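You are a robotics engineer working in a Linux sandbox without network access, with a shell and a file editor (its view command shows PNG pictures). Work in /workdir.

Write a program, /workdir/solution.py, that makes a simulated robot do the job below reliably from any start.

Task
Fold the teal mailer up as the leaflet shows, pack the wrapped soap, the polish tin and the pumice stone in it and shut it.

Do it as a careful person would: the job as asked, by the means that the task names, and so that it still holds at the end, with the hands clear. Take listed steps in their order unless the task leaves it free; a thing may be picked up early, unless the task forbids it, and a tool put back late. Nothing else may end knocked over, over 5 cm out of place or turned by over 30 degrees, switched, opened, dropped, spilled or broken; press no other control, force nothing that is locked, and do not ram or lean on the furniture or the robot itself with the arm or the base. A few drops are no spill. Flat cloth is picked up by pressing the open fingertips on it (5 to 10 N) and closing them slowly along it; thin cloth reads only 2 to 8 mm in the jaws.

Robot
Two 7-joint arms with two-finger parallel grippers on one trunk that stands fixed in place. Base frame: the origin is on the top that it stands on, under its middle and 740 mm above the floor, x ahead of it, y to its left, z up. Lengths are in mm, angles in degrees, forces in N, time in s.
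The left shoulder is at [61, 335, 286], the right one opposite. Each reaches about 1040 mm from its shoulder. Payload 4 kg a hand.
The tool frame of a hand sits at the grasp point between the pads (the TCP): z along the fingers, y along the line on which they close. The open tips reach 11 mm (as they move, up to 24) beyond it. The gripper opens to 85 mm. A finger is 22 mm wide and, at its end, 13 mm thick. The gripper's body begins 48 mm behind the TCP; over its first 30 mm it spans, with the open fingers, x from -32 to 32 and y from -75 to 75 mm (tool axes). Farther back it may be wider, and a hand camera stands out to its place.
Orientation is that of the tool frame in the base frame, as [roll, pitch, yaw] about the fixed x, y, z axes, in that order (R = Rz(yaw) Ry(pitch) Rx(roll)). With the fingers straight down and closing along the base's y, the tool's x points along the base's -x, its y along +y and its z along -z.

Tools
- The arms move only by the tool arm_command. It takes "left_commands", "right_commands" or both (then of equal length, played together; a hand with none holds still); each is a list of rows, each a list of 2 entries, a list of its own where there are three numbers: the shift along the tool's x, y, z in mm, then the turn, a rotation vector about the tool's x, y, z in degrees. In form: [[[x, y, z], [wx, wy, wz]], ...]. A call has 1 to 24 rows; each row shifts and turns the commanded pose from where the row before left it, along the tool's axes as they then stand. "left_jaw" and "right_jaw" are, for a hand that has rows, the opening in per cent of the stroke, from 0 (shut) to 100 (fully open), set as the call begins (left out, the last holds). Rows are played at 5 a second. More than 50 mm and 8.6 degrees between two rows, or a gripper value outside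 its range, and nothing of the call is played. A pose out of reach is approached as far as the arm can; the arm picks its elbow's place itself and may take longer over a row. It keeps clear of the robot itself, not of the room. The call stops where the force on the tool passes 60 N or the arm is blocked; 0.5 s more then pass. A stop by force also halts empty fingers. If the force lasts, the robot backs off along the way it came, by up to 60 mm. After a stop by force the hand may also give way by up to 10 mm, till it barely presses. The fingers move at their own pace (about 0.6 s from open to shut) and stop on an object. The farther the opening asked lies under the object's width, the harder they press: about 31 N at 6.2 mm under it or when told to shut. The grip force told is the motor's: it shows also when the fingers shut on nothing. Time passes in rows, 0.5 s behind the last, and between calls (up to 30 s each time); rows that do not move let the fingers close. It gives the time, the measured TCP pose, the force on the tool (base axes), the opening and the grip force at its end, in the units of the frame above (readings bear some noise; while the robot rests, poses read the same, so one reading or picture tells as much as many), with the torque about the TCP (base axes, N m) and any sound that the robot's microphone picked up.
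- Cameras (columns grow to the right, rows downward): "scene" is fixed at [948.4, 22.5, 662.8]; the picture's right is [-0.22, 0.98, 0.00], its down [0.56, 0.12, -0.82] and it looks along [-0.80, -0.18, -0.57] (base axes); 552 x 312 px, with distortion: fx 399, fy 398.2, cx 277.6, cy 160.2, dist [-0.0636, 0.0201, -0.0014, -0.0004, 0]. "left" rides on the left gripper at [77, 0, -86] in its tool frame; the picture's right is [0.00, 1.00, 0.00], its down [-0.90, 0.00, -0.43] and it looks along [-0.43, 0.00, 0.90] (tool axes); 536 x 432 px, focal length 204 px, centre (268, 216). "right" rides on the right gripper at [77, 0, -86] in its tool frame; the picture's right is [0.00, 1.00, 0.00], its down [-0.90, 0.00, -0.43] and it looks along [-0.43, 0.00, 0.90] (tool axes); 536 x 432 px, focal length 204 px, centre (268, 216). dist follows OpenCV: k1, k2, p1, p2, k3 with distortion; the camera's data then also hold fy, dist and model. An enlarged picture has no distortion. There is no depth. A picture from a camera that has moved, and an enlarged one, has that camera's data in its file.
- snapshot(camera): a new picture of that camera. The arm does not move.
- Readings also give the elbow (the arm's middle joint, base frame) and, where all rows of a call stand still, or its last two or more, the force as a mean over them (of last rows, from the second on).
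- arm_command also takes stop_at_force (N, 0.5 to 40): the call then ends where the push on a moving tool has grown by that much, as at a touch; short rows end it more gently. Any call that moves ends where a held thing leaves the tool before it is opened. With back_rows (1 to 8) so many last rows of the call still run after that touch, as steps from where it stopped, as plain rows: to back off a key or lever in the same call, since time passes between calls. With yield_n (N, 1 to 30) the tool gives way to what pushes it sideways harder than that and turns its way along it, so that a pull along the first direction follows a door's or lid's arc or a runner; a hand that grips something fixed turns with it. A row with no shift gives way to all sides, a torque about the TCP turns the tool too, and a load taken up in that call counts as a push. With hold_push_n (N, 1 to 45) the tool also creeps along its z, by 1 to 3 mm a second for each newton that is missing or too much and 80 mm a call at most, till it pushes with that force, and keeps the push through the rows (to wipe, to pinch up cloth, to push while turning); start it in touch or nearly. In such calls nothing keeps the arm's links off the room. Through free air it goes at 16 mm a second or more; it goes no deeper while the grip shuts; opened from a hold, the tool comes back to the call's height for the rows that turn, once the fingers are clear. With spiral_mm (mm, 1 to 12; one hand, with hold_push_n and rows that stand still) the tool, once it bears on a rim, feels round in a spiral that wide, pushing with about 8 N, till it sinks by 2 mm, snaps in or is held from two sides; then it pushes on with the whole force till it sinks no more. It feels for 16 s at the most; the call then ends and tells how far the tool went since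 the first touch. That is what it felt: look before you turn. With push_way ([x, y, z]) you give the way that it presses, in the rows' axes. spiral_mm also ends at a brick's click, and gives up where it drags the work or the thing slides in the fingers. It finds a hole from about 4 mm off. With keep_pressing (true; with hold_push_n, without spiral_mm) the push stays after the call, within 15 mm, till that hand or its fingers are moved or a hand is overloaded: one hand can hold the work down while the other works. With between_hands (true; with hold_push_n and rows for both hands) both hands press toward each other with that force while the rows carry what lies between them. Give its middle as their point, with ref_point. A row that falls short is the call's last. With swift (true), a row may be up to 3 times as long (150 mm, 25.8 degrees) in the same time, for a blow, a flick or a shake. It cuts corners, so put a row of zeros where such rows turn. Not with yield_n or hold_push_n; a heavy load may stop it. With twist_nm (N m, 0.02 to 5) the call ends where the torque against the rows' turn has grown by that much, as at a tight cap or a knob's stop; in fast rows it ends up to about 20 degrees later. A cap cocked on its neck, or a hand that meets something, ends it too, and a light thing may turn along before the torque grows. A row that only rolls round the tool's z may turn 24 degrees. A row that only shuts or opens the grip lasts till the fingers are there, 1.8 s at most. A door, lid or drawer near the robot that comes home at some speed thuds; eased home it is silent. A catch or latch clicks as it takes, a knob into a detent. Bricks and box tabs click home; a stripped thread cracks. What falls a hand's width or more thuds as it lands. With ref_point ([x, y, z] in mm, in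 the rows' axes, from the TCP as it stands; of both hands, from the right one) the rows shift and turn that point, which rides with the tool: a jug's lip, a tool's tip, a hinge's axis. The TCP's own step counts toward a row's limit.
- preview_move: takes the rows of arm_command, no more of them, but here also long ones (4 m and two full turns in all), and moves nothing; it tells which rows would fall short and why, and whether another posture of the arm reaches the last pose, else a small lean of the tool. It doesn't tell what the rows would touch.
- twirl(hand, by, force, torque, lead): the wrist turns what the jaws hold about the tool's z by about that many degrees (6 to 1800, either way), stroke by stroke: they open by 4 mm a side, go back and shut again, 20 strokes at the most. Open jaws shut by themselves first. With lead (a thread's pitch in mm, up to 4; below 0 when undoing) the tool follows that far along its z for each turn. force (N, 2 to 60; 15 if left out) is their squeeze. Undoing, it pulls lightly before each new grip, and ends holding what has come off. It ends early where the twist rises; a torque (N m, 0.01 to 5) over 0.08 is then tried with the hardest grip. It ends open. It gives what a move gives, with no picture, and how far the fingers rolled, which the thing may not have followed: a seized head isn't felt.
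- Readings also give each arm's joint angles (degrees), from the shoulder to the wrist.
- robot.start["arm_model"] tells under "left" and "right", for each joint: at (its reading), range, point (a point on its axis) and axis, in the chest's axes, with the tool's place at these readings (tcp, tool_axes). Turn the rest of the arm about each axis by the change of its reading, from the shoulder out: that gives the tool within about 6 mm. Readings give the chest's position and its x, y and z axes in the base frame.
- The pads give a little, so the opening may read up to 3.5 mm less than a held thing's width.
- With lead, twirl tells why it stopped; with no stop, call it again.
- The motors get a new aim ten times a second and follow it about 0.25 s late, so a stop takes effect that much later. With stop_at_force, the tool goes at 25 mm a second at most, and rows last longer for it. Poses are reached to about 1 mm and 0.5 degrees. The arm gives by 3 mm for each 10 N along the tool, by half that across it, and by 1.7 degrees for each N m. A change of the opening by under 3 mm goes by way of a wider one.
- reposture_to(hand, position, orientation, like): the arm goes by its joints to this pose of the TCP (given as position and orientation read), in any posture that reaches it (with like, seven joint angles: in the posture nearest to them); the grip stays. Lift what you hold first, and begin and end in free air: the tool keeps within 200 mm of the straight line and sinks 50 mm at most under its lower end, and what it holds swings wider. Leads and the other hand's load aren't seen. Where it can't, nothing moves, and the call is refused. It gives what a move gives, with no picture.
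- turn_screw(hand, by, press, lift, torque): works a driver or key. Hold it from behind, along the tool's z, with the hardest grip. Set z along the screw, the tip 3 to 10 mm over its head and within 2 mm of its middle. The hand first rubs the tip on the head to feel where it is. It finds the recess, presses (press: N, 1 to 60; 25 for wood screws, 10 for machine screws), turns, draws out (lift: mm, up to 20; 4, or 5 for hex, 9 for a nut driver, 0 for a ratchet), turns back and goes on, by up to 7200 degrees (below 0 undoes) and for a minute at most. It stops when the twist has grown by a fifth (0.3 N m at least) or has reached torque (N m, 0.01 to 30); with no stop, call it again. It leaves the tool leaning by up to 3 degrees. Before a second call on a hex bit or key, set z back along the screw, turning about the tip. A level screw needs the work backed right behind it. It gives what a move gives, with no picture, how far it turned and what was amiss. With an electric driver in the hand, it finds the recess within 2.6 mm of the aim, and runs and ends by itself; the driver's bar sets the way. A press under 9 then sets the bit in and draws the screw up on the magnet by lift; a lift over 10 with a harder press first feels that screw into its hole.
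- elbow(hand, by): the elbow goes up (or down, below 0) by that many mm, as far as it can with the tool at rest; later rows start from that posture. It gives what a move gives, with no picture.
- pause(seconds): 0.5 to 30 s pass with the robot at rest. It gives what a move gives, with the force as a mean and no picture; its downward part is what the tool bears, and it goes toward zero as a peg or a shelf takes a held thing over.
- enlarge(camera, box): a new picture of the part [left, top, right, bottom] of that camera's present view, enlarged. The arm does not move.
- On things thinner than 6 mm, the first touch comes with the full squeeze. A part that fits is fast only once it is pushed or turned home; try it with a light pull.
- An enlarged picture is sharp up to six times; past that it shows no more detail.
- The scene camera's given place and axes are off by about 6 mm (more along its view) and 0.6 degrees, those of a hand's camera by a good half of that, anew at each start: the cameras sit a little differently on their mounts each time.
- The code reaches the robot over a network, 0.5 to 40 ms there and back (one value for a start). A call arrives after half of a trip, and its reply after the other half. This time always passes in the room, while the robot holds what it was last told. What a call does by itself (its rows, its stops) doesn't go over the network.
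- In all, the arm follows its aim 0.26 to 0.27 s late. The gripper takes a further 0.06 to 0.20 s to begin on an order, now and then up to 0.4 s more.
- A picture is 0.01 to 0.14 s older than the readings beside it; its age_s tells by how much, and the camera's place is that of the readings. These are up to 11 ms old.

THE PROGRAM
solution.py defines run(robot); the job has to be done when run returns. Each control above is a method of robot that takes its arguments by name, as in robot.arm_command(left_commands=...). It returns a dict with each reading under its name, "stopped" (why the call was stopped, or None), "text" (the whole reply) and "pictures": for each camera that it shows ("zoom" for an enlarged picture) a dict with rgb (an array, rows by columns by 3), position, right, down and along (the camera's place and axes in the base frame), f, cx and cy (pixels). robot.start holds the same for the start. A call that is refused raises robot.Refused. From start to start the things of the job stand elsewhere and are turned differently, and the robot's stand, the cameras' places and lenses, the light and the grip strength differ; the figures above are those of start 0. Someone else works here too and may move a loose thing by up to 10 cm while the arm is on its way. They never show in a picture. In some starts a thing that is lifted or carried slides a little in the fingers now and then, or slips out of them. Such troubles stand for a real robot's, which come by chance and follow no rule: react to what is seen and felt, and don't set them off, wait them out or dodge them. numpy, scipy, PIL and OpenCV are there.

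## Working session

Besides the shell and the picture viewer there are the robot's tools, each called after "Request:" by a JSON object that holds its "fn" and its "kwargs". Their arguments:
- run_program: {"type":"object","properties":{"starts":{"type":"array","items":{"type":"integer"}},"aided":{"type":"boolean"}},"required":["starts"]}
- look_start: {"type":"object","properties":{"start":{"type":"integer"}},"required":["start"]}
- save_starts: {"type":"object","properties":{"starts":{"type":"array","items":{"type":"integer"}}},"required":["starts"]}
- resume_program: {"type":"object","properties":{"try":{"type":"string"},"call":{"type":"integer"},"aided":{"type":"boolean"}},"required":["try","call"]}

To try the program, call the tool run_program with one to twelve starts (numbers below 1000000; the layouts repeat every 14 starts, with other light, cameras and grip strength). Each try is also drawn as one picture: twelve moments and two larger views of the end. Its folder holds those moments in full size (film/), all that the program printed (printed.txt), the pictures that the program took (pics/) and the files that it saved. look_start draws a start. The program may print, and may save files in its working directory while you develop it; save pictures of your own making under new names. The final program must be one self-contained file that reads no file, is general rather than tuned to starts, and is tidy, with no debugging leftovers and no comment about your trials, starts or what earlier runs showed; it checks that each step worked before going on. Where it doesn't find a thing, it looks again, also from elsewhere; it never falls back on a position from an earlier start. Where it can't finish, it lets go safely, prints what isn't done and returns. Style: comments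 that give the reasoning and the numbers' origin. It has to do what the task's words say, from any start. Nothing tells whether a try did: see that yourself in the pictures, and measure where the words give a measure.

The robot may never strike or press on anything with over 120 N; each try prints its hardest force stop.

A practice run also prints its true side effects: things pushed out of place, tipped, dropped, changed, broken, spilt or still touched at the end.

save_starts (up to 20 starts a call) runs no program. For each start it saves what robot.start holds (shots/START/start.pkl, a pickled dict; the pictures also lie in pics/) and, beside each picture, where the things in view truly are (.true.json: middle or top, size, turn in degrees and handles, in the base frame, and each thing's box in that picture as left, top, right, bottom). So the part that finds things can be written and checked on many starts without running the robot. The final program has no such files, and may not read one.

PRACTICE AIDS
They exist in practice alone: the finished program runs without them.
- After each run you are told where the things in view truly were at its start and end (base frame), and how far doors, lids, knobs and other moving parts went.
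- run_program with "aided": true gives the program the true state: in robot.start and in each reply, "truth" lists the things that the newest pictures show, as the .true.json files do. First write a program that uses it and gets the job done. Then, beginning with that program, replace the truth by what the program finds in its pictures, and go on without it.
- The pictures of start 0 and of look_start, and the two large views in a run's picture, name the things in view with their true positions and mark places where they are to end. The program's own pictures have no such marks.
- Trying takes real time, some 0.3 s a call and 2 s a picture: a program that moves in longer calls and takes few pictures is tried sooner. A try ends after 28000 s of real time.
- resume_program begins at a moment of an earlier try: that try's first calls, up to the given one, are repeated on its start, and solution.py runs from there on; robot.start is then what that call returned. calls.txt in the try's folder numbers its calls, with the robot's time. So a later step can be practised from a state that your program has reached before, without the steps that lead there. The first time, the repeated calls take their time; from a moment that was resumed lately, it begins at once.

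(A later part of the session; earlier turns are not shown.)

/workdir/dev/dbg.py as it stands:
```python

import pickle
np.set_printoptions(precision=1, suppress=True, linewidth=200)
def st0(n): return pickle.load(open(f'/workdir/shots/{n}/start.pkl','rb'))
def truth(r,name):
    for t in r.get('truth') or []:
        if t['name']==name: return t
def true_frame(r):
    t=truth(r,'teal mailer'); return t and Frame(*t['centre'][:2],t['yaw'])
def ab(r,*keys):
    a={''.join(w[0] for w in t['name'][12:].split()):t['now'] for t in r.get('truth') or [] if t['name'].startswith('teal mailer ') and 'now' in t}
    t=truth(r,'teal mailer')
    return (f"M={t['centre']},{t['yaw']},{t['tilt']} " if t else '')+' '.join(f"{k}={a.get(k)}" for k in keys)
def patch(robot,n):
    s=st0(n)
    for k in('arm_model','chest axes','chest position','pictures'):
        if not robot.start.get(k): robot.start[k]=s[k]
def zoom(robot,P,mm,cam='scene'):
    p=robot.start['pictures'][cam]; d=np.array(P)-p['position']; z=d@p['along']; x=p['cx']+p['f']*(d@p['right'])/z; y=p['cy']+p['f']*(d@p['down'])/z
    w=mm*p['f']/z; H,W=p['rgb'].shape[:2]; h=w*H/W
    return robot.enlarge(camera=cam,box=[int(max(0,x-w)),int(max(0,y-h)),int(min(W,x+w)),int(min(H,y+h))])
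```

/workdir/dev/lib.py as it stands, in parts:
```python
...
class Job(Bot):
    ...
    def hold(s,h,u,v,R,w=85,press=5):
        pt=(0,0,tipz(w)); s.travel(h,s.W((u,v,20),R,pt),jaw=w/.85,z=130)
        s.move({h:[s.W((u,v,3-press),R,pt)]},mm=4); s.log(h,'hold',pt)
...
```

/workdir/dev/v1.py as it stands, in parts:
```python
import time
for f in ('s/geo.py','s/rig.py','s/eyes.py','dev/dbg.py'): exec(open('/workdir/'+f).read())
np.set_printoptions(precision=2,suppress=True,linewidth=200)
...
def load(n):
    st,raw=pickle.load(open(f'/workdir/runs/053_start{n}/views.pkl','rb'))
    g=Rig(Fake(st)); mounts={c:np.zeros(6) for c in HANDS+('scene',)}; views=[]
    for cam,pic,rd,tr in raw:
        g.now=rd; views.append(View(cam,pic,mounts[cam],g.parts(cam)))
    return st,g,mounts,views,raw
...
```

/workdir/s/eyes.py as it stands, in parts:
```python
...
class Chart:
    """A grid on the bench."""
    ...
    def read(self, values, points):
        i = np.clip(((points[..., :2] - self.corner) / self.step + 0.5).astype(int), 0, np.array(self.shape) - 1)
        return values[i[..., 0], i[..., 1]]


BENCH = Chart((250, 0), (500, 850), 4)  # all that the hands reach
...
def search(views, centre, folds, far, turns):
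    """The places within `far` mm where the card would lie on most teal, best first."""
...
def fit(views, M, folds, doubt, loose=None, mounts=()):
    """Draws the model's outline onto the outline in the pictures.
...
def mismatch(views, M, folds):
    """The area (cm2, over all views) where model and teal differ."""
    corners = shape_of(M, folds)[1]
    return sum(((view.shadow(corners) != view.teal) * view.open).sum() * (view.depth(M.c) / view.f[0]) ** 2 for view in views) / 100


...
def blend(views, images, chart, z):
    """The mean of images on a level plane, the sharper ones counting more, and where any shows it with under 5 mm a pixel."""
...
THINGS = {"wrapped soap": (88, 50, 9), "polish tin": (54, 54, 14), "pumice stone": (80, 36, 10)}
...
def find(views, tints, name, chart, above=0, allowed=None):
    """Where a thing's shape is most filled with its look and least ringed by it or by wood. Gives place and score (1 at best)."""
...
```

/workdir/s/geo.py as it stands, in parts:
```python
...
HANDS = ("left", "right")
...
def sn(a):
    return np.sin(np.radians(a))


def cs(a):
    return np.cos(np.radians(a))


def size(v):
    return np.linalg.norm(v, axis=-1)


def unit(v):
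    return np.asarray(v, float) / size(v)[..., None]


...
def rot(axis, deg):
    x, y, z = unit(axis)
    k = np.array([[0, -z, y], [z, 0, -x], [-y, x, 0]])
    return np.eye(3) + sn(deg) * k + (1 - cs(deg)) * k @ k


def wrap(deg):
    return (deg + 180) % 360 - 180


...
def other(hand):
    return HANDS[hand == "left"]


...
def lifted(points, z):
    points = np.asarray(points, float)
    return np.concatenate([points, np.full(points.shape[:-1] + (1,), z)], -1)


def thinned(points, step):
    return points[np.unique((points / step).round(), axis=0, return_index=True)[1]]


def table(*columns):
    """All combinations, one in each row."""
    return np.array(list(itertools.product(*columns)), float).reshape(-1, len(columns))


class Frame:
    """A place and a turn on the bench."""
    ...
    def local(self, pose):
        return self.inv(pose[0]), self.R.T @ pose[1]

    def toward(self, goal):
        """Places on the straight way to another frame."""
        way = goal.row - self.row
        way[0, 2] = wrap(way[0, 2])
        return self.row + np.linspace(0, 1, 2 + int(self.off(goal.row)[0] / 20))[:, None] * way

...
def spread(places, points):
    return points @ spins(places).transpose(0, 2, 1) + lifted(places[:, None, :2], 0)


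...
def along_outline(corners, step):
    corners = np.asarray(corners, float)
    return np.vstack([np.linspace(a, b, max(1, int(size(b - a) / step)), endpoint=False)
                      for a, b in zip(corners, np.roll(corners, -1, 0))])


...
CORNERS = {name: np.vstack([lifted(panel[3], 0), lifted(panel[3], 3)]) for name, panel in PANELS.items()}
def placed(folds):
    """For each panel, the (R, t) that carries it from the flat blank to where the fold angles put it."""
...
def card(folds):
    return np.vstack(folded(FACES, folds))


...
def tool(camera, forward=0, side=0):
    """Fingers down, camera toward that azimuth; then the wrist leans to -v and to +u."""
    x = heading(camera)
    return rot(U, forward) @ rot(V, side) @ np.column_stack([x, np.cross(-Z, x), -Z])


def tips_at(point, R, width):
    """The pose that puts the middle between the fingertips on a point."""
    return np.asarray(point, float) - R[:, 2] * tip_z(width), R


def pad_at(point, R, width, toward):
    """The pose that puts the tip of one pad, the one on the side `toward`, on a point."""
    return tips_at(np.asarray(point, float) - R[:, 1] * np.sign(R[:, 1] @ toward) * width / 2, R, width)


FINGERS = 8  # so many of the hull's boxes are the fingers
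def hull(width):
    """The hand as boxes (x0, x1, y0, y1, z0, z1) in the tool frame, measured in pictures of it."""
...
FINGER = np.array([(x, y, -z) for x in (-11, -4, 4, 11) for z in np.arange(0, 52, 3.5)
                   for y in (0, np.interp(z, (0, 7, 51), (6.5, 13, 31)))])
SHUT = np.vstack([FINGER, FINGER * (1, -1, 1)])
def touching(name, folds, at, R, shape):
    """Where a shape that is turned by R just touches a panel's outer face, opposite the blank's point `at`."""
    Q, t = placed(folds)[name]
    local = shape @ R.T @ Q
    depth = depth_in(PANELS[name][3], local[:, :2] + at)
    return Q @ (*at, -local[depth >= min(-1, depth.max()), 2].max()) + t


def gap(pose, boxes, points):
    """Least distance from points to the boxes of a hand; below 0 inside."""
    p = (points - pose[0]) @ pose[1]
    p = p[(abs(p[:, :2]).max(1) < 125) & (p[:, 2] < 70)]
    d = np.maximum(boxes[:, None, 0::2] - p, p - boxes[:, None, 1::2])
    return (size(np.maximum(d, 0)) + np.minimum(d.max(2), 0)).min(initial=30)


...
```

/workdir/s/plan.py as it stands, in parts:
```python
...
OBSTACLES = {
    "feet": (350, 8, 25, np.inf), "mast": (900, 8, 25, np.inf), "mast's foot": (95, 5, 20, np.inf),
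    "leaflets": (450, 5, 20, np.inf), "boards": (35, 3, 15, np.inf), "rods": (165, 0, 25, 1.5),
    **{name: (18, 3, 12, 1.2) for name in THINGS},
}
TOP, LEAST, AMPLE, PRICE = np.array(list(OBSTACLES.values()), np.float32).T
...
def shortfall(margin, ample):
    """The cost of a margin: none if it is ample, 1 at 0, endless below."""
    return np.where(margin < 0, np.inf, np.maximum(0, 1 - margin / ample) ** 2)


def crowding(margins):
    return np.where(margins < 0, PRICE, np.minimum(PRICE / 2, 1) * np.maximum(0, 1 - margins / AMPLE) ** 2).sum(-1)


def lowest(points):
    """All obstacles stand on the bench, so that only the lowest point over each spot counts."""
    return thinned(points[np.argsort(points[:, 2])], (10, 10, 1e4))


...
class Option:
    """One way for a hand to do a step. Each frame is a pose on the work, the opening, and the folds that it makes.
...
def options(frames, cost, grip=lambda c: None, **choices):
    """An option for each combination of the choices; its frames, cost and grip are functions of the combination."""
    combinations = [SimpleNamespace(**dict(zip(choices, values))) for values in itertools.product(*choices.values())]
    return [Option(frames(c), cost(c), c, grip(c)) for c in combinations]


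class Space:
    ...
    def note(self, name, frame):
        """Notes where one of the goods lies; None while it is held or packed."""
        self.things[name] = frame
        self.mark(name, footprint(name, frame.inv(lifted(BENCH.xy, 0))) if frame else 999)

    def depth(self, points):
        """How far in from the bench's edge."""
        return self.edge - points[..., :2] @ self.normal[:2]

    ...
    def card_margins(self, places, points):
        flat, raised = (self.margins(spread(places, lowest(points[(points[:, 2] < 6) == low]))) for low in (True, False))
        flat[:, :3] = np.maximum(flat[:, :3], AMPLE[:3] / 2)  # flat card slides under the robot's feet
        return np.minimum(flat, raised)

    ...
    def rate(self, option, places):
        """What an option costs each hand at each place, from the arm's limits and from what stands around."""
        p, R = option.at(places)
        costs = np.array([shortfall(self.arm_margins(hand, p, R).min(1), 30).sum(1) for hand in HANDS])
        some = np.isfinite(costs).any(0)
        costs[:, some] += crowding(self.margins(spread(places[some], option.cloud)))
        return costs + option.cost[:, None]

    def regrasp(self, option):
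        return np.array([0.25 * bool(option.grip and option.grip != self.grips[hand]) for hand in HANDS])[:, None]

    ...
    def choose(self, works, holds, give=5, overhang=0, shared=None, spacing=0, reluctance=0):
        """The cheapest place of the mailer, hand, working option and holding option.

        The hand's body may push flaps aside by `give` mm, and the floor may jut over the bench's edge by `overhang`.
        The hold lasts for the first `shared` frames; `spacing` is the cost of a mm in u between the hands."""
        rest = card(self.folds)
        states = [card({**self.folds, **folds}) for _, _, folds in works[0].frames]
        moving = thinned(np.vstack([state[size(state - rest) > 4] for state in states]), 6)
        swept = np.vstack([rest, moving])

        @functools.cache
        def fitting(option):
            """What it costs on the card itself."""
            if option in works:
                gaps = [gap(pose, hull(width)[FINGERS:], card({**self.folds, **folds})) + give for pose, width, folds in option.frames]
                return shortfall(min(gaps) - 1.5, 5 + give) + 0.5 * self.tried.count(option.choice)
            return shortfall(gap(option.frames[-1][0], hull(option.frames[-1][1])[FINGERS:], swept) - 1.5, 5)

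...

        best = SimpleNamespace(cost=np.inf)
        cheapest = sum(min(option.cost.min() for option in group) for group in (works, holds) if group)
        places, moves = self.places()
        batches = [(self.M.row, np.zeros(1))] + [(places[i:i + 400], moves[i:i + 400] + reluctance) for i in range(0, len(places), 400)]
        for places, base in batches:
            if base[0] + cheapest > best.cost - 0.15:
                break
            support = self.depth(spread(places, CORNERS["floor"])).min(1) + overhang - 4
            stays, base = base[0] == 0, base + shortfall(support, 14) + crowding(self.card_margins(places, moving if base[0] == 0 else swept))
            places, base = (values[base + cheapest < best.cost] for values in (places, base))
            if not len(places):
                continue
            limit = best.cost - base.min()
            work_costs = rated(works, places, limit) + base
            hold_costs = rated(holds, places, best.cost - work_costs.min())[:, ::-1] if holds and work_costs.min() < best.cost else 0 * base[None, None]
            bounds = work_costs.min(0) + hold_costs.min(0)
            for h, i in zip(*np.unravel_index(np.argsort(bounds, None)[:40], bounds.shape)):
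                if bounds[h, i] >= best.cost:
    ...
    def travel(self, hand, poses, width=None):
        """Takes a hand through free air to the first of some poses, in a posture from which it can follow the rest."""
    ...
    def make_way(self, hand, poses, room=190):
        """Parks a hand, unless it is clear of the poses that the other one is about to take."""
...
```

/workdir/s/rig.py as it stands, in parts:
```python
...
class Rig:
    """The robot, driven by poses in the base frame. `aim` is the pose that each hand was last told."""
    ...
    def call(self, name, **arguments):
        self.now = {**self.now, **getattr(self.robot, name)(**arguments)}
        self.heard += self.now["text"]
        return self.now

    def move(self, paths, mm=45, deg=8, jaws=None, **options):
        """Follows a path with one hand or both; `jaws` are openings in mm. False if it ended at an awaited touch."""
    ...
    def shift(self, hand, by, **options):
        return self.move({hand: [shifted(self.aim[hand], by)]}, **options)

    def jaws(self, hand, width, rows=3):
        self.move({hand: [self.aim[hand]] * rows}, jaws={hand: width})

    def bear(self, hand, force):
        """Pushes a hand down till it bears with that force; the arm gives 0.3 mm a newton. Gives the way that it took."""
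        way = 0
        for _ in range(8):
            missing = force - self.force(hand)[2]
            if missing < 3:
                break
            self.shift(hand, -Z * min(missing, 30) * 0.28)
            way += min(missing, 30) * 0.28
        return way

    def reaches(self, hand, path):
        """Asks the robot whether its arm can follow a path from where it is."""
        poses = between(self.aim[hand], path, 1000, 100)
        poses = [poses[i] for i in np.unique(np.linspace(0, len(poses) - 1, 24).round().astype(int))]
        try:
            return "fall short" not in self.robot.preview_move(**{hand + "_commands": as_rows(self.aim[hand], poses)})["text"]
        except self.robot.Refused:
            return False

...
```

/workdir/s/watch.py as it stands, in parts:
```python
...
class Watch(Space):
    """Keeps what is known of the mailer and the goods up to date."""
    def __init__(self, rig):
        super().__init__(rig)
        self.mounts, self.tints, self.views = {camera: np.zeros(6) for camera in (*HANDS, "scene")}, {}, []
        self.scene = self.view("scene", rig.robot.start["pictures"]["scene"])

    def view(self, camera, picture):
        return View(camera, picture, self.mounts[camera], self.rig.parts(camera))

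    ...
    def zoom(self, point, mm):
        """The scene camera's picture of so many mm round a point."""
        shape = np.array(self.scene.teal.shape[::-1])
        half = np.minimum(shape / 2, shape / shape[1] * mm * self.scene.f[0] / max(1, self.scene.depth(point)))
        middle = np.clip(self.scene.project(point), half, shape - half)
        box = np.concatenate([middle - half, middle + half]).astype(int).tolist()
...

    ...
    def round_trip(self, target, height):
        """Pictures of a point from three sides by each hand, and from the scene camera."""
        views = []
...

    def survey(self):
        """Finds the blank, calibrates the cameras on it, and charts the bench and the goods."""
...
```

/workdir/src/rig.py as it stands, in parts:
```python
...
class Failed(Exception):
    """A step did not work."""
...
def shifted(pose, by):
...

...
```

```bash
cd /workdir; python3 - <<'E'
s=open('s/rig.py').read()
old=s[s.index("    def bear("):s.index("    def reaches(")]
new='''    def bear(self, hand, force):
        """Lowers or lifts a hand till it bears down with that force; the arm gives 0.3 mm a newton. Gives the way that it took."""
        way = 0 * Z
        for _ in range(8):
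            missing = force - self.force(hand)[2]
            if abs(missing) < 3:
                return way
            step = -Z * np.clip(missing, -30, 30) * 0.28
            self.shift(hand, step)
            way = way + step
        if force > 5 and self.force(hand)[2] < force / 2:
            raise Failed("there is nothing to bear on")
        return way

'''
s=s.replace(old,new)
open('s/rig.py','w').write(s)
s=open('s/plan.py').read()
s=s.replace('''        rest = card(self.folds)
        states = [card({**self.folds, **folds}) for _, _, folds in works[0].frames]
        moving = thinned(np.vstack([state[size(state - rest) > 4] for state in states]), 6)
        swept = np.vstack([rest, moving])
''','''        rest = card(self.folds)
        moved = [state[size(state - rest) > 4] for state in (card({**self.folds, **folds}) for _, _, folds in works[0].frames)]
        moving, held = thinned(np.vstack(moved), 6), thinned(np.vstack([rest, *moved[:shared]]), 6)
''').replace("[FINGERS:], swept) - 1.5, 5)","[FINGERS:], held) - 1.5, 5)")
s=s.replace('''            support = self.depth(spread(places, CORNERS["floor"])).min(1) + overhang - 4
            stays, base = base[0] == 0, base + shortfall(support, 14) + crowding(self.card_margins(places, moving if base[0] == 0 else swept))
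''','''            stays, support = base[0] == 0, self.depth(spread(places, CORNERS["floor"])).min(1) + overhang - 8
            base = base + shortfall(support, 14) + crowding(self.card_margins(places, moving if stays else np.vstack([rest, moving])))
''')
open('s/plan.py','w').write(s)
E
cat >> s/watch.py <<'E'

    def look(self, *hands, states=({},)):
        """Fits the mailer to new pictures. `states` are the folds that it may have by now, the likeliest first."""
        self.views = [self.snap(hand) for hand in hands] + [self.zoom(self.M.out((0, 40, 30)), 250)]

        def fitted(M, doubt):
            tried = [{**self.folds, **state} for state in states]
            folds = tried[np.argmin([mismatch(self.views, M, folds) + 0.3 * i for i, folds in enumerate(tried)])]
            return fit(self.views, M, folds, doubt, {name: 4 for name in folds if name not in self.locked})

        M, folds, share = fitted(self.M, 4)
        if share < 0.6:  # it may have been moved, by up to 100 mm
            guess = search(self.views, self.M.c, {**self.folds, **states[0]}, 132, self.M.yaw + np.arange(-40, 41, 8))[0]
            M, folds, share = max((M, folds, share), fitted(guess, 8), key=lambda result: result[2])
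        if share < 0.3:
            raise Failed("the mailer is not to be made out")
        self.M, self.folds = M, folds
E
sed -i 's/        self.scene = self.view("scene", rig.robot.start\["pictures"\]\["scene"\])/        self.scene, self.near, self.locked = self.view("scene", rig.robot.start["pictures"]["scene"]), None, set()/' s/watch.py
cat > s/handle.py <<'E'


# ---------------------------------------------------------- holding and moving
def moved(frame, by):
    return shifted(frame[0], np.asarray(by, float)), *frame[1:]


def presses(force, **choices):
    """Holds with the shut fingers standing on flat card."""
    def frames(c):
        R = tool(c.camera, c.forward, c.side)
        on = tips_at((c.u, c.v, 3 - (SHUT @ R.T)[:, 2].min()), R, 0), 0, {}
        return [moved(on, 25 * Z), on]
    return options(frames, lambda c: (abs(c.forward) + abs(c.side)) / 100, lambda c: c, thickness=[0], force=[force], **choices)


def astride(c):
    """The frames that take a standing wall between the fingers, 35 mm deep."""
    R = tool(c.camera, c.forward, c.side)
    on = tips_at((c.u, c.v, 26 + 11 * abs(R[2, 0])), R, c.thickness)
    return [(shifted(on, -55 * R[:, 2]), 60, {}), (on, 60, {}), (on, c.thickness, {})]


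def pinches(sides=(), frames=astride):
    """Holds on the front wall, and on the finished side walls."""
    def some(**choices):
        return options(frames, lambda c: (abs(c.forward) + abs(c.side)) / 100, lambda c: c, **choices)
    return (some(u=(-70, -35, 35, 70), v=[-56.5], camera=(0, 180), forward=[0], side=(0, -15, 15, -30, 30), thickness=[3], force=[15])
            + some(u=[s * 100.3 for s in sides], v=(0, -20), camera=[-90], forward=(0, 15, 30), side=[0], thickness=[10], force=[20]))


def grasp(pitch, width, z=7):
    """In a thing's own frame: the fingers across it, their tips at that height once they are shut on it."""
    R = tool(0, 0, pitch)
    return tips_at((0, 0, 9), R, width)[0] + R[:, 2] * (9 - z - 11 * abs(R[2, 0])) / -R[2, 2], R


class Handler(Watch):
    """Takes holds, and moves the mailer and the goods about."""

    def follow(self, hand, frames, mm, deg=3, **how):
        return self.rig.move({hand: [self.M.pose(frame[0]) for frame in frames]}, mm, deg, **how)

    def sides(self):
        return [s for s in (1, -1) if ("inner", s) in self.locked]

    def let_go(self, *hands):
        for hand in hands:
            grip, self.grips[hand] = self.grips[hand], None
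            if grip and grip.thickness:
                self.rig.bear(hand, 0)
                self.rig.jaws(hand, 44, 2)
                self.rig.shift(hand, -60 * self.rig.aim[hand][1][:, 2], mm=20)
            elif grip:
                self.rig.shift(hand, 45 * Z, mm=15)

    def approach(self, hand, poses, width=None):
        """Takes a hand to the first of some poses, with the other one out of their way unless it holds the mailer."""
        if self.grips[other(hand)]:
            return self.travel(hand, poses, width)
        self.make_way(other(hand), poses)
        try:
            self.travel(hand, poses, width)
        except Failed:
            self.make_way(other(hand), poses, room=330)
            self.travel(hand, poses, width)

    def hover(self, hand, option):
        """Brings a hand to an option's first frame and looks from there. False if the mailer is not where it was."""
        before = self.M
        self.approach(hand, option.poses(before), option.frames[0][1])
        self.look(hand)
        return before.off(self.M.row)[0] < 14

    def take(self, hand, option):
        """Takes an option's hold, unless the hand has it."""
        rig, grip = self.rig, option.grip
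        if self.grips[hand] != grip:
            self.let_go(hand)
            if not self.hover(hand, option):
                return False
            self.grips[hand] = grip
            self.follow(hand, option.frames[:2], 15 if grip.thickness else 6)
            if grip.thickness:
                rig.jaws(hand, 0, 4)
        if grip.thickness and not 0.45 * grip.thickness < rig.width(hand) < grip.thickness + 2.5:
            raise Failed("the wall is not between the fingers")
        return True

    def route(self, goal, wish):
        """The first leg of the best way for the mailer to a place: cost, places, hand and hold. Another hand may do the second."""
        rest, flat = card(self.folds), self.folds.get("front", 0) < 45
        holds = presses(30, u=(-60, 0, 60), v=[0], camera=(0, -90, 180, 90), forward=(0, 25), side=(-25, 0, 25)) if flat else pinches(self.sides())
        holds = [o for o in holds if gap(o.frames[-1][0], hull(60)[FINGERS:], rest) > 3]

        def hindrance(places):
            margins = self.card_margins(places, rest)
            return np.where((margins < np.minimum(0, margins[0] - 2)).any(0), PRICE, 0).sum()

        def leg(start, end):
            places = start.toward(end)
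            costs = np.array([self.rate(o, places).max(1) + (start is self.M) * self.regrasp(o)[:, 0]
                              - 0.25 * np.array([end is goal and wish == (hand, o.grip) for hand in HANDS]) for o in holds])
            k, h = np.unravel_index(costs.argmin(), costs.shape)
            return SimpleNamespace(cost=costs[k, h] + hindrance(places), places=places, hand=HANDS[h], hold=holds[k])

        best = leg(self.M, goal)
        if best.cost > 1.2:
            places = self.places()[0]
            places = places[np.minimum(self.M.off(places), goal.off(places)) > 45]
            stops = (Frame(*row) for row in places[np.argsort(self.M.off(places) + goal.off(places))][:1500:3])
            stops = (stop for stop in stops if hindrance(self.M.toward(stop)) + hindrance(stop.toward(goal)) < best.cost - 0.5)
            for stop in itertools.islice(stops, 25):
                first = leg(self.M, stop)
                first.cost += 0.5 + leg(stop, goal).cost if first.cost < best.cost else 0
                best = min(best, first, key=lambda way: way.cost)
        if best.cost == np.inf:
            raise Failed("the mailer can't be brought to its place")
        return best

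    def bring(self, leg):
        rig, hand, goal = self.rig, leg.hand, Frame(*leg.places[-1])
        self.let_go(other(hand))
        if not self.take(hand, leg.hold):
            return
        if leg.hold.grip.thickness:
            rig.bear(hand, 0)
            held = self.M.local(rig.aim[hand])
            path = [shifted(Frame(*row).pose(held), 3 * Z) for row in self.M.toward(goal)] + [goal.pose(held)]
        else:  # Flat card follows the fingers that press on it by a good half of their way.
            rig.bear(hand, leg.hold.grip.force)
            path = [shifted(rig.aim[hand], (goal.c - self.M.c) * 1.7)]
        self.make_way(other(hand), path)
        rig.move({hand: path}, 14, 3)
        self.M = goal
        if not leg.hold.grip.thickness:
            self.let_go(hand)
        self.look(hand)

    def prepare(self, works, holds=(), **how):
        """Plans a step, clears its place, brings the mailer there and holds it. Gives the working hand, which is ready, and its choice."""
        for turn in range(12):
            plan = self.choose(works, holds, reluctance=0.1 * turn, **how)
            hand, holder = plan.hand, other(plan.hand)
            used = [spread(plan.place.row, points)[0] for points in (plan.moving, plan.work.cloud, *([plan.hold.cloud] if holds else []))]
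            leg = None if plan.place is self.M else self.route(plan.place, (hand, plan.work.grip) if plan.work.grip else (holder, holds and plan.hold.grip))
            if leg:
                used += list(spread(np.vstack([leg.places[1:], plan.place.row]), lowest(card(self.folds))))
            margins = dict(zip(OBSTACLES, self.margins(np.vstack(used))))
            blocking = min(THINGS, key=margins.get)
            if margins[blocking] < -2:
                self.set_aside(blocking, np.vstack(used))
            elif leg:
                self.bring(leg)
            else:
                self.attempted = plan.work.choice
                self.let_go(*[h for h, option in ((hand, plan.work), (holder, plan.hold)) if not option or option.grip != self.grips[h]])
                if plan.work.grip:
                    ready = self.take(hand, plan.work) and self.rig.bear(hand, 0) is not None
                else:
                    ready = True
                if ready and holds:
                    ready = self.take(holder, plan.hold) and self.rig.bear(holder, plan.hold.grip.force) is not None
                if ready and (plan.work.grip or self.loaded or not holds or self.hover(hand, plan.work)):
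                    return hand, plan.work.choice
        raise Failed("the mailer does not come to rest at a good place")

    # ---- the goods
    def picks(self, name, pitch):
        """The way to take a thing with the hand at that pitch, and the turns of its frame that look the same."""
        length, width, _ = THINGS[name]
        on = grasp(pitch, width), width + 22, {}
        return Option([moved(on, 95 * Z), on], abs(pitch) / 70), table([0], [0], range(0, 360, 180 if length > width else 30))

    def best_picks(self, name):
        """For each pitch, the cost for each hand and the frame that goes with it."""
        frame, cardboard, found = self.things[name], self.M.out(card(self.folds)), {}
        self.note(name, None)
        for pitch in PITCHES:
            option, turns = self.picks(name, pitch)
            places = frame.row + turns
            costs = self.rate(option, places) + [shortfall(gap(option.poses(Frame(*row))[1], hull(option.frames[1][1])[FINGERS:], cardboard) - 2, 15)
                                                 for row in places]
            found[pitch] = costs.min(1), [Frame(*row) for row in places[costs.argmin(1)]]
        self.note(name, frame)
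        return found

    def spot(self, name, views, centre, far):
        """Looks for a thing within `far` mm of a point."""
        frame, score = find(views, self.tints, name, Chart(centre, far + 64, 4), allowed=self.near & (size(BENCH.xy - centre[:2]) < far))
        if score > 0.35:
            self.note(name, frame)
        return score > 0.35

    def pick(self, name, hand, pitch):
        """Takes up a thing. False if it has been moved so far that this has to be planned anew."""
        rig, (length, width, _), option = self.rig, THINGS[name], self.picks(name, pitch)[0]
        aimed = self.best_picks(name)[pitch][1][HANDS.index(hand)]
        self.let_go(*HANDS)
        self.approach(hand, option.poses(aimed), width + 22)
        for height, far in ((35, 140), (0, 30)):
            if not self.spot(name, [self.snap(hand)], aimed.c, far):
                self.seek(name)
                return False
            seen = self.things[name]
            seen = Frame(*seen.c[:2], aimed.yaw + (length > width) * wrap(2 * (seen.yaw - aimed.yaw)) / 2)
            if aimed.off(seen.row)[0] > 40:
                return False
            aimed, pose = seen, option.poses(seen)[1]
            rig.move({hand: [shifted(pose, Z * max(height, 22))]}, 20)
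        if not rig.move({hand: [pose]}, 5, stop_at_force=10):
            raise Failed(f"the fingers came down on something at the {name}")
        rig.jaws(hand, 0, 4)
        self.note(name, None)
        self.loaded, self.last_seen = hand, (name, aimed)
        rig.shift(hand, 40 * Z, mm=12)
        self.check_load(name)
        return True

    def check_load(self, name):
        if not -7 < self.rig.width(self.loaded) - THINGS[name][1] < 5:
            raise Failed(f"the {name} is not between the fingers")

    def set_down(self, name, hand, pose):
        """Lowers a held thing till it touches or is at its pose, and opens the fingers."""
        rig = self.rig
        rig.move({hand: [shifted(pose, 14 * Z)]}, 15)
        self.check_load(name)
        rig.move({hand: [pose]}, 4, stop_at_force=6)
        rig.jaws(hand, THINGS[name][1] + 8)
        self.loaded = None

    def seek(self, name):
        """Looks for a thing from all round its last place."""
        centre = self.things[name].c
        if not self.spot(name, self.round_trip(centre, 260), centre, 400):
            raise Failed(f"the {name} is not to be found")

    def set_aside(self, name, used):
        """Moves a thing to a free spot from which an upright hand can take it, away from the points that are `used`."""
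        for _ in range(3):
            picks, frame, (length, width, _) = self.best_picks(name), self.things[name], THINGS[name]
            cardboard = self.M.out(lowest(card(self.folds)))
            used = np.vstack([used, cardboard])
            roomy = ndimage.distance_transform_edt(self.bare & self.near) * BENCH.step > length / 2 + 4
            spots = BENCH.xy[::6, ::6][roomy[::6, ::6]]
            places = (np.column_stack([spots, 0 * spots[:, 0]])[:, None] + table([0], [0], range(0, 360, 45))).reshape(-1, 3)
            self.note(name, None)
            outline = lifted(along_outline(table((-0.5, 0.5), (-0.5, 0.5))[[0, 1, 3, 2]] * (length, width + 50), 15), 5)
            away = cKDTree(used[:, :2]).query(spread(places, outline)[..., :2])[0].min(1)
            margins = self.margins(spread(places, outline))
            base = shortfall(away - 15, 130) + shortfall(margins[:, -len(THINGS):].min(1), 30) + crowding(margins) + frame.off(places * (1, 1, 0)) / 2000
            places, base = places[base < 3], base[base < 3]
            base += self.rate(self.picks(name, 0)[0], places).min(0)
            costs = np.array([self.rate(self.picks(name, pitch)[0], places) + picks[pitch][0][:, None] + base for pitch in PITCHES])
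            self.note(name, frame)
            if costs.min(initial=np.inf) == np.inf:
                break
            k, h, i = np.unravel_index(costs.argmin(), costs.shape)
            if self.pick(name, HANDS[h], PITCHES[k]):
                hand, poses = HANDS[h], self.picks(name, PITCHES[k])[0].poses(Frame(*places[i]))
                self.approach(hand, poses)
                self.set_down(name, hand, poses[1])
                self.note(name, Frame(*places[i]))
                return self.rig.move({hand: poses[:1]}, 20)
        raise Failed(f"the {name} can't be set aside")


PITCHES = (0, -15, 15, -30, 30, -42, 42)
E
cat > s/steps.py <<'E'


# ---------------------------------------------------------------- the steps
def arc(angle, radius):
    """Outward and up from a crease to a point on the outer face of a panel that is folded by that angle."""
    return radius * cs(angle) + 1.5 * sn(angle), 1.5 + radius * sn(angle) - 1.5 * cs(angle)


def on_tuck(u, slope, fold, radius, behind=0):
    """A point of the tuck flap, when the lid stands so many degrees up from lying back."""
    way = slope + fold
    return np.array([u, 63.4 + 109 * cs(slope) + radius * cs(way) + behind * sn(way), 62 + 109 * sn(slope) + radius * sn(way) - behind * cs(way)])


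class Job(Handler):
    """The leaflet's steps. Each one starts from the folds that were last seen, so that it can be tried again."""

    def confirm(self, hand, name, angles, least):
        """Measures a fold, whose likeliest angles come first."""
        self.look(hand, states=[{name: angle} for angle in angles])
        if self.folds[name] < least:
            raise Failed(f"the fold stands at only {self.folds[name]:.0f} degrees")

    def pinch_flap(self, hand, frame):
        self.follow(hand, [frame] * 2, 8, jaws={hand: 0})
        if not 1.3 < self.rig.width(hand) < 6:
            raise Failed("the flap is not between the fingers")

    def bite(self, hand, outside, inside, inward, force):
        """Presses a pad, which just touches the bench, against the edge of a flat panel. Gives its shift from `inside`."""
        rig = self.rig
        self.follow(hand, [outside] * 4, 6)
        up, off = np.clip((rig.force(hand)[2] - 3) / 3, -1, 3), 1
        for _ in range(6):
            self.follow(hand, [moved(inside, inward * off + Z * up)] * 4, 4)
            felt = rig.force(hand)
            missing = force + 0.7 * max(0, felt[2]) + felt @ self.M.R @ inward  # the bench's friction takes a part
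            if missing < 1.5:
                return inward * off + Z * up
            off += min(3.5, 0.6 * missing)
            up += np.clip((felt[2] - 3) / 6, -0.5, 1)
        raise Failed("no edge was felt")

    def fold_front(self):
        """A pad lifts the wall's edge by friction, gets under it and lays it over."""
        first = self.folds.get("front", 0)

        def pad(c, angle, radius=None):
            out, up = arc(angle, radius or np.interp(angle, (0, 60, 120), (55, 46, 45)))
            R = tool(c.camera, np.interp(angle, (30, 100), (5, c.forward)), c.side)
            up += 11 * abs(sn(c.side)) - np.interp(angle, (0, 10), (1, 0))
            return pad_at((c.u, -56.5 - out, up), R, 48, -V), 48, {"front": angle}

        def over(c):
            return [pad(c, angle) for angle in (8, 15, 30, 50, 70, 90, 110, 130, 145, 160) if angle > first - 15]

        def frames(c):
            outside = pad(c, max(0, first - 8), 68)
            return [moved(outside, 25 * Z), outside] + over(c)

        works = options(frames, lambda c: abs(c.side) / 30 + c.forward / 100, u=(-70, -40, 40, 70), camera=(0, 180), side=(0, -15, 15), forward=(5, 25))
        holds = presses(44, u=(-70, -45, -20, 20, 45, 70), v=[25], camera=(-90, -45, -135, 0, 180, 90), forward=(0, 25), side=(0, -15, 15, -30, 30))
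        hand, c = self.prepare(works, holds, give=0, spacing=1 / 150)
        self.follow(hand, frames(c)[:2], 6)
        if first < 10:  # The crease yields at 12 degrees with 3.6 N at the edge, which takes a bite of 12 N.
            off = self.bite(hand, pad(c, 0, 68), pad(c, 0, 54), V, 13)
            self.follow(hand, [moved(pad(c, angle, 54), off) for angle in (10, 20, 30, 38)], 2.2)
            self.follow(hand, [pad(c, 30, 62), pad(c, 6, 64)], 8)
        self.follow(hand, over(c), 5)
        self.rig.call("pause", seconds=9)  # the crease creeps for about 10 s
        self.follow(hand, [pad(c, 130), pad(c, 100), pad(c, 80), moved(pad(c, 80), 50 * Z)], 12)
        self.let_go(other(hand))
        self.confirm(hand, "front", range(87, -5, -12), 70)

    def raise_back(self):
        """The back wall has no free edge. So it is held flat, and the floor is tipped up by the front wall."""
        def tipped(c, angle):
            (p, R), hinge, turn = astride(c)[-1][0], np.array([c.u, -56.5, 1.5]), rot(U, -angle / 4)
            p = hinge + 113 * (V - cs(angle) * V + sn(angle) * Z) + turn @ (p - hinge)
            return (p, turn @ R), 3, {"floor": angle, "back": angle, "front": 90 - 0.75 * angle}

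        def frames(c):
            return astride(c) + [tipped(c, angle) for angle in range(15, 76, 15)] + [(*astride(c)[-1][:2], {"back": a}) for a in (8, 16, 26, 38)]

        holds = presses(30, u=(-80, -50, 50, 80), v=[88], camera=(-90, -45, -135, 0, 180, 45, 135, 90), forward=(0, 15), side=(0, -20, 20, -40, 40))
        hand, c = self.prepare(pinches(frames=frames), holds, overhang=45, shared=8)
        self.follow(hand, [tipped(c, angle) for angle in range(15, 76, 15)], 12)
        self.rig.call("pause", seconds=3)
        self.rig.shift(other(hand), 22 * Z, mm=8)
        self.follow(hand, [tipped(c, 60), tipped(c, 45)], 12)
        self.rig.shift(other(hand), 110 * Z)
        self.grips[other(hand)] = None
        self.follow(hand, [tipped(c, angle) for angle in (30, 15, 0)], 12)
        self.folds["front"] = 90
        self.confirm(other(hand), "back", (34, 40, 28, 21, 14, 7, 0), 20)

    def fold_back(self):
        """A finger hooks behind a wing of the lid and stands it up. Then the hand pinches it and lays the wall over."""
        first = self.folds["back"] + self.folds.get("lid", 0) * 0.6

        def hook(c, angle, behind=0):
            out, up = arc(angle, 156)
            R = tool(c.camera, c.forward * np.interp(angle, (40, 80), (1, 0)), c.s * c.side)
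            return pad_at((c.s * 116, 56.5 + out + behind, up - np.interp(angle, (30, 90), (22, 34))), R, 60, V), 60, {"back": angle}

        def held(c, angle):
            point = c.s * 116, 56.5 + 61 * cs(angle), 61 * sn(angle) + 62
            return tips_at(point, tool(c.camera, 0, c.s * c.side), 3), 3, {"back": angle, "lid": 90 - angle}

        def hooking(c):
            return [moved(hook(c, first - 2, 18), 50 * Z), hook(c, first - 2, 18)] + [hook(c, angle) for angle in np.linspace(first, 80, 4)]

        def frames(c):
            return hooking(c) + [held(c, angle) for angle in (90, 105, 120, 135, 150)] + [(*moved(held(c, 90), 80 * Z)[:2], {"back": 84, "lid": -27})]

        works = options(frames, lambda c: (c.side + c.forward) / 100, s=(1, -1), camera=(0, 180), side=(0, 15, 30), forward=(0, 15))
        hand, c = self.prepare(works, pinches(), give=10, overhang=20, shared=9)
        self.follow(hand, hooking(c), 12)
        self.pinch_flap(hand, held(c, 84))
        self.follow(hand, [held(c, 90)], 4)
        # Bearing on the wall's top keeps the floor down, so that the other hand can make room.
        sunk = self.rig.bear(hand, 20)
        self.follow(hand, [moved(held(c, angle), sunk) for angle in (100, 110, 120)], 4)
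        self.let_go(other(hand))
        self.make_way(other(hand), [self.M.pose(held(c, 150)[0])], room=170)
        self.follow(hand, [moved(held(c, angle), sunk) for angle in (130, 140, 150)], 4)
        self.rig.call("pause", seconds=8)
        self.follow(hand, [moved(held(c, angle), sunk) for angle in (135, 120, 108)], 8)
        self.rig.jaws(hand, 85)
        self.follow(hand, [moved(held(c, 90), 10 * Z), moved(held(c, 85), 90 * Z)], 15)
        self.folds.update({"front": 78, "lid": -27, **{(ear, s): -14 for ear in ("front ear", "back ear") for s in (1, -1)}})
        self.confirm(hand, "back", range(84, 30, -8), 72)

    def fold_ear(self, wall, s):
        """The shut fingers sweep an ear round till it lies against its wall."""
        name, back = (wall + " ear", s), wall == "back"
        first = self.folds[name]

        def pushed(c, angle):
            camera = -np.interp(angle, (10, 100), (c.turn, 90 if back else c.turn))
            R = tool(90 + s * (camera - 90), np.interp(angle, (30, 150), (c.ahead, c.forward)), s * np.interp(angle, (10, 90, 150), (c.side, 0, c.last)))
            at = s * (100 + np.interp(angle, (10, 60, 150), (46 if back else 38, 37, 40))), 71 if back else -79
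            tip = touching(name, {**self.folds, **upright, name: angle}, at, R, SHUT)
            return tips_at(tip + Z * max(0, 7 - (tip + SHUT @ R.T)[:, 2].min()), R, 0), 0, {**upright, name: max(angle, first)}

        def frames(c):
            sweep = [pushed(c, angle) for angle in np.linspace(first, 166, 10)]
            behind = moved(sweep[0], V * (12 if back else -12))
            return [moved(behind, (s * 32, 0, 20)), behind] + sweep

        upright = {} if back else {"front": 90}
        choices = (dict(turn=(0, 45, 90), side=(0, 15, 30), ahead=(15, 30, 40), forward=(10, 25)) if back
                   else dict(turn=(90, -90), side=(0, 15), ahead=[0], forward=(0, -10)))
        works = options(frames, lambda c: (c.side + c.ahead + c.last + abs(c.forward)) / 150, last=(0, 15), **choices)
        hand, c = self.prepare(works, pinches(self.sides()))
        self.follow(hand, frames(c), 10)
        self.rig.call("pause", seconds=2)
        self.follow(hand, [moved(pushed(c, angle), up * Z) for angle, up in ((145, 0), (120, 6), (95, 16), (80, 60))], 16, 8)
        self.confirm(hand, name, (93, 60, 30, 0), 75)

    def right_back_wall(self, s):
        """Folding its ear lets the back wall sink. A push on the ear's upper edge stands it up again."""
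        def frames(c):
            R = tool(90 - s * (c.turn + 90), c.forward, s * c.side)

            def pushed(wall, above=0):
                Q, t = placed({"back": wall, ("back ear", s): 90})["back ear", s]
                return tips_at(Q @ (s * 142, 103.2, 1.5) + t + (0, -4, above), R, 0), 0, {"back": min(wall, 90)}
            return [pushed(70, 20), pushed(70), pushed(80), pushed(90), pushed(93)]

        if self.folds["back"] < 81:
            hand, c = self.prepare(options(frames, lambda c: (c.turn / 3 + c.side + c.forward) / 100, turn=(0, 45), side=(0, 15), forward=(10, 25)), pinches())
            self.follow(hand, frames(c), 4)
            self.rig.shift(hand, 30 * Z, mm=10)
            self.confirm(hand, "back", range(84, 60, -5), 76)

    def roll(self, s):
        """An end strip is lifted like the front wall, rolled over the ears, and pressed down till its tabs click into the floor."""
        rig, strip = self.rig, [("outer", s), ("top", s), ("inner", s)]
        outer, top, inner = strip

        def outer_pad(c, crease, angle, radius, folds):
            out, up = arc(angle, radius)
            up += 11 * sn(c.forward) - np.interp(angle, (0, 5), (1, 0))
            return pad_at((s * (crease + out), np.interp(angle, (55, 100), (-28, -20)), up), tool(-90, c.forward, s * 5), 54, s * U), 54, folds

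        def curl(c, angle, radius=62):
            return outer_pad(c, 167, angle, radius, {inner: angle})

        def lift(c, angle):
            return outer_pad(c, 103.5, 18 + 1.1 * angle, np.interp(angle, (0, 35), (104, 98)), {outer: angle, top: 45})

        def over(c, angle, fold, radius, lean):
            R = tool(-90, c.forward * np.interp(fold, (40, 90), (1, 0.5)), s * lean)
            folds = {outer: angle, top: max(0, fold - 25), inner: min(fold, 25)}
            return pad_at(touching(inner, folds, (s * (170.5 + radius), 0), R, FINGER * (1, -s * np.sign(R[0, 1]), 1)), R, 54, -s * U), 54, folds

        def down(c, z, lean, fold):
            return pad_at((s * 106.5, 0, z), tool(-90, c.forward * lean / 50, s * lean), 54, s * U), 54, {outer: 90, top: 90, inner: fold}

        def lifting(c):
            return [moved(curl(c, 0, 75), 25 * Z), curl(c, 0, 75), curl(c, 40)] + [lift(c, angle) for angle in range(0, 76, 15)]

        def rolling(c):
            pushes = [over(c, *a) for a in ((28, 22, 42, c.side), (50, 28, 36, c.side), (72, 30, 26, c.side), (90, 35, 14, 20),
                                            (90, 55, 17, 25), (90, 75, 24, 25), (90, 92, 33, 25))]
            return [moved(pushes[0], 60 * Z)] + pushes + [down(c, 38, 22, 10), down(c, 35, 14, 20), down(c, 34, 5, 30)]

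        def seated(lean):
            return tips_at((s * 100.3, 0, 30), tool(-90, 0, s * lean), 10), 10, {}

        def measure(*states):
            self.look(hand, states=[dict(zip(strip, state)) for state in states])

        flat = self.folds.get(outer, 0) < 22
        works = options(lambda c: lifting(c) * flat + rolling(c), lambda c: (c.forward + 15 - c.side) / 100, forward=(0, 15, 30), side=(0, 15))
        hand, c = self.prepare(works, pinches(self.sides()))
        if flat:
            self.follow(hand, lifting(c)[:2], 6)
            if self.folds.get(inner, 0) + self.folds.get(top, 0) < 12:
                off = self.bite(hand, curl(c, 0, 75), curl(c, 0), -s * U, 9)
                self.follow(hand, [moved(curl(c, angle), off) for angle in (10, 20, 30, 40, 50)], 4)
                self.follow(hand, [curl(c, 40, 72), curl(c, 6, 72)], 12)
            self.follow(hand, [curl(c, 6, 56), curl(c, 17, 53), curl(c, 30, 51)], 5)
            self.follow(hand, lifting(c)[3:], 7)
            self.follow(hand, [lift(c, 55), lift(c, 35), lift(c, 18)], 15)
            self.follow(hand, [moved(lift(c, 18), 45 * Z), rolling(c)[0]], 25, 8)
            measure((39, 12, 12), (20, 12, 12), (3, 12, 12), (0, 0, 0))
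            if self.folds[outer] < 22:
                raise Failed("the end strip stayed down")
        self.follow(hand, rolling(c)[:2], 25, 8)
        self.follow(hand, rolling(c)[2:], 6, 4)
        for z, width in ((33, 40), (30, 26)):
            self.follow(hand, [(pad_at((s * 106.5, 0, z), tool(-90), 54, s * U),)], 6, 8, jaws={hand: width})
        rig.heard = ""
        for _ in range(3):  # Rocking works the inner wall's tabs over the floor.
            self.follow(hand, [seated(-8)], 5, 4, jaws={hand: 22})
            rig.jaws(hand, 0, 1)
            self.follow(hand, [seated(2)], 45, 2)
            if rig.width(hand) < 11:
                break
        for force in (20, 26, 32, 38):
            if "click" not in rig.heard:
                rig.bear(hand, force)
        rig.bear(hand, 0)
        rig.jaws(hand, 44)
        rig.shift(hand, 80 * Z, mm=20)
        measure((90, 81, 99), (51, 52, 45), (70, 65, 70), (39, 12, 12))
        if self.folds[outer] < 80:
            raise Failed("the side wall's tabs did not catch")
        self.folds.update({outer: 90, top: 81, inner: 99, ("front ear", s): 90, ("back ear", s): 90, "front": 90})
        self.locked |= {*strip, ("front ear", s), ("back ear", s), "front"}

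    def pack(self, name, s):
        """The goods lie side by side across the floor, clear of where the lid's wings and tuck flap go down.

        The hand can't get near a side wall. So it sets a thing down farther in, then leans away and pushes it out."""
        rig, width = self.rig, THINGS[name][1]
        u, end = s * (60 - width / 2) if s else -2, s * (78 - width)

        def lowered(c):
            return Frame(u, 6, c.turn).pose(shifted(grasp(c.pitch, width), Z * (3 if s else 14))), width + 8, {}

        def pushing(c, to):
            R = rot(V, -25 * s) @ lowered(c)[0][1]
            return pad_at((to, 6, 9 + 11 * abs(R[2, 0])), R, width + 8, -s * U), width + 8, {}

        def frames(c):
            return [moved(lowered(c), 85 * Z), lowered(c)] + ([pushing(c, u - s * (width / 2 + 4)), pushing(c, end)] if s else [])

        for _ in range(4):
            picks = self.best_picks(name)
            works = options(frames, lambda c: picks[c.pitch][0] + abs(c.pitch) / 50, pitch=PITCHES[:3], turn=(90, -90))
            if min(picks[pitch][0].min() for pitch in PITCHES[:3]) > 1.5:
                self.set_aside(name, self.M.out(card(self.folds)))
                continue
            hand, c = self.prepare(works, give=2)
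            if self.pick(name, hand, c.pitch):
                break
        else:
            raise Failed(f"the {name} can't be taken")
        self.approach(hand, [self.M.pose(frame[0]) for frame in frames(c)])
        self.check_load(name)
        self.look(hand)
        self.follow(hand, frames(c)[:1], 20)
        self.set_down(name, hand, self.M.pose(lowered(c)[0]))
        if s:
            self.follow(hand, frames(c)[2:] + frames(c)[2:3], 5, 5)
        rig.shift(hand, -90 * rig.aim[hand][1][:, 2] * (0.5, 0.5, 1), mm=20)

    def fold_wing(self, s):
        """A wing is pinched and turned square to the lid; then one finger lays it against the lid."""
        name, slope = ("wing", s), self.folds["back"] + self.folds["lid"]
        first = np.clip(self.folds.get(name, 0), 22, 90)

        def on_lid(u, along, off, slope):
            return np.array([s * u, 62 + along * cs(slope) - off * sn(slope), 62 + along * sn(slope) + off * cs(slope)])

        def turned(c, angle, width=3, behind=0):
            point = on_lid(92 + 38 * cs(angle), 68, 38 * sn(angle) - behind, 90 - c.lean)
            return tips_at(point, tool(90 - s * (90 + angle), -c.lean), width), width, {"lid": 6 - c.lean, name: angle}

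        def pushed(u, along, off, slope, lean, angle):
            return pad_at(on_lid(u, along, off + 11, slope), tool(-90, -lean), 40, s * U), 40, {"lid": slope - 84, name: angle}

        def pushing(c):
            return [pushed(90, 65, 24, 70, c.lean, 95), pushed(70, 58, 20, 66, 5, 135), pushed(56, 50, 12, 60, 0, 160), pushed(49, 48, 4, 52, 0, 170)]

        def frames(c):
            around = *turned(c, first, 75, 14 + (84 - c.lean - slope) * 1.2)[:2], {}
            return [moved(around, 45 * Z), around] + [turned(c, angle) for angle in np.linspace(first, 98, 5)] + pushing(c)

        hand, c = self.prepare(options(frames, lambda c: (22 - c.lean) / 30, lean=(8, 15, 22)), pinches(self.sides()))
        self.follow(hand, frames(c)[:2], 15)
        self.pinch_flap(hand, frames(c)[2])
        self.follow(hand, frames(c)[3:7], 8, 7)
        self.follow(hand, pushing(c), 7, 5, jaws={hand: 40})
        self.rig.call("pause", seconds=1.5)
        self.follow(hand, [moved(pushing(c)[2], (s * out, -ahead, up)) for out, ahead, up in ((5, 20, 10), (40, 45, 25), (55, 45, 90))], 16)
        self.folds["lid"] = -19
        self.confirm(hand, name, range(96, -5, -16), 84)

    def fold_tuck(self):
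        def held(c, slope, fold, width=3):
            R = tool(c.camera, slope + fold - 90, c.side)
            return tips_at(on_tuck(c.u, slope, fold, 24 + 11 * abs(sn(c.side))), R, width), width, {"lid": slope - 84, "tuck": fold}

        def frames(c):
            around = *moved(held(c, 63, 27, 85), 22 * V)[:2], {}
            return [moved(around, 45 * Z), around] + [held(c, *a) for a in ((63, 27), (50, 55), (38, 82), (28, 107))]

        works = options(frames, lambda c: abs(c.side) / 50 + abs(c.u) / 200, u=(0, -30, 30), camera=(0, 180), side=(0, -15, 15))
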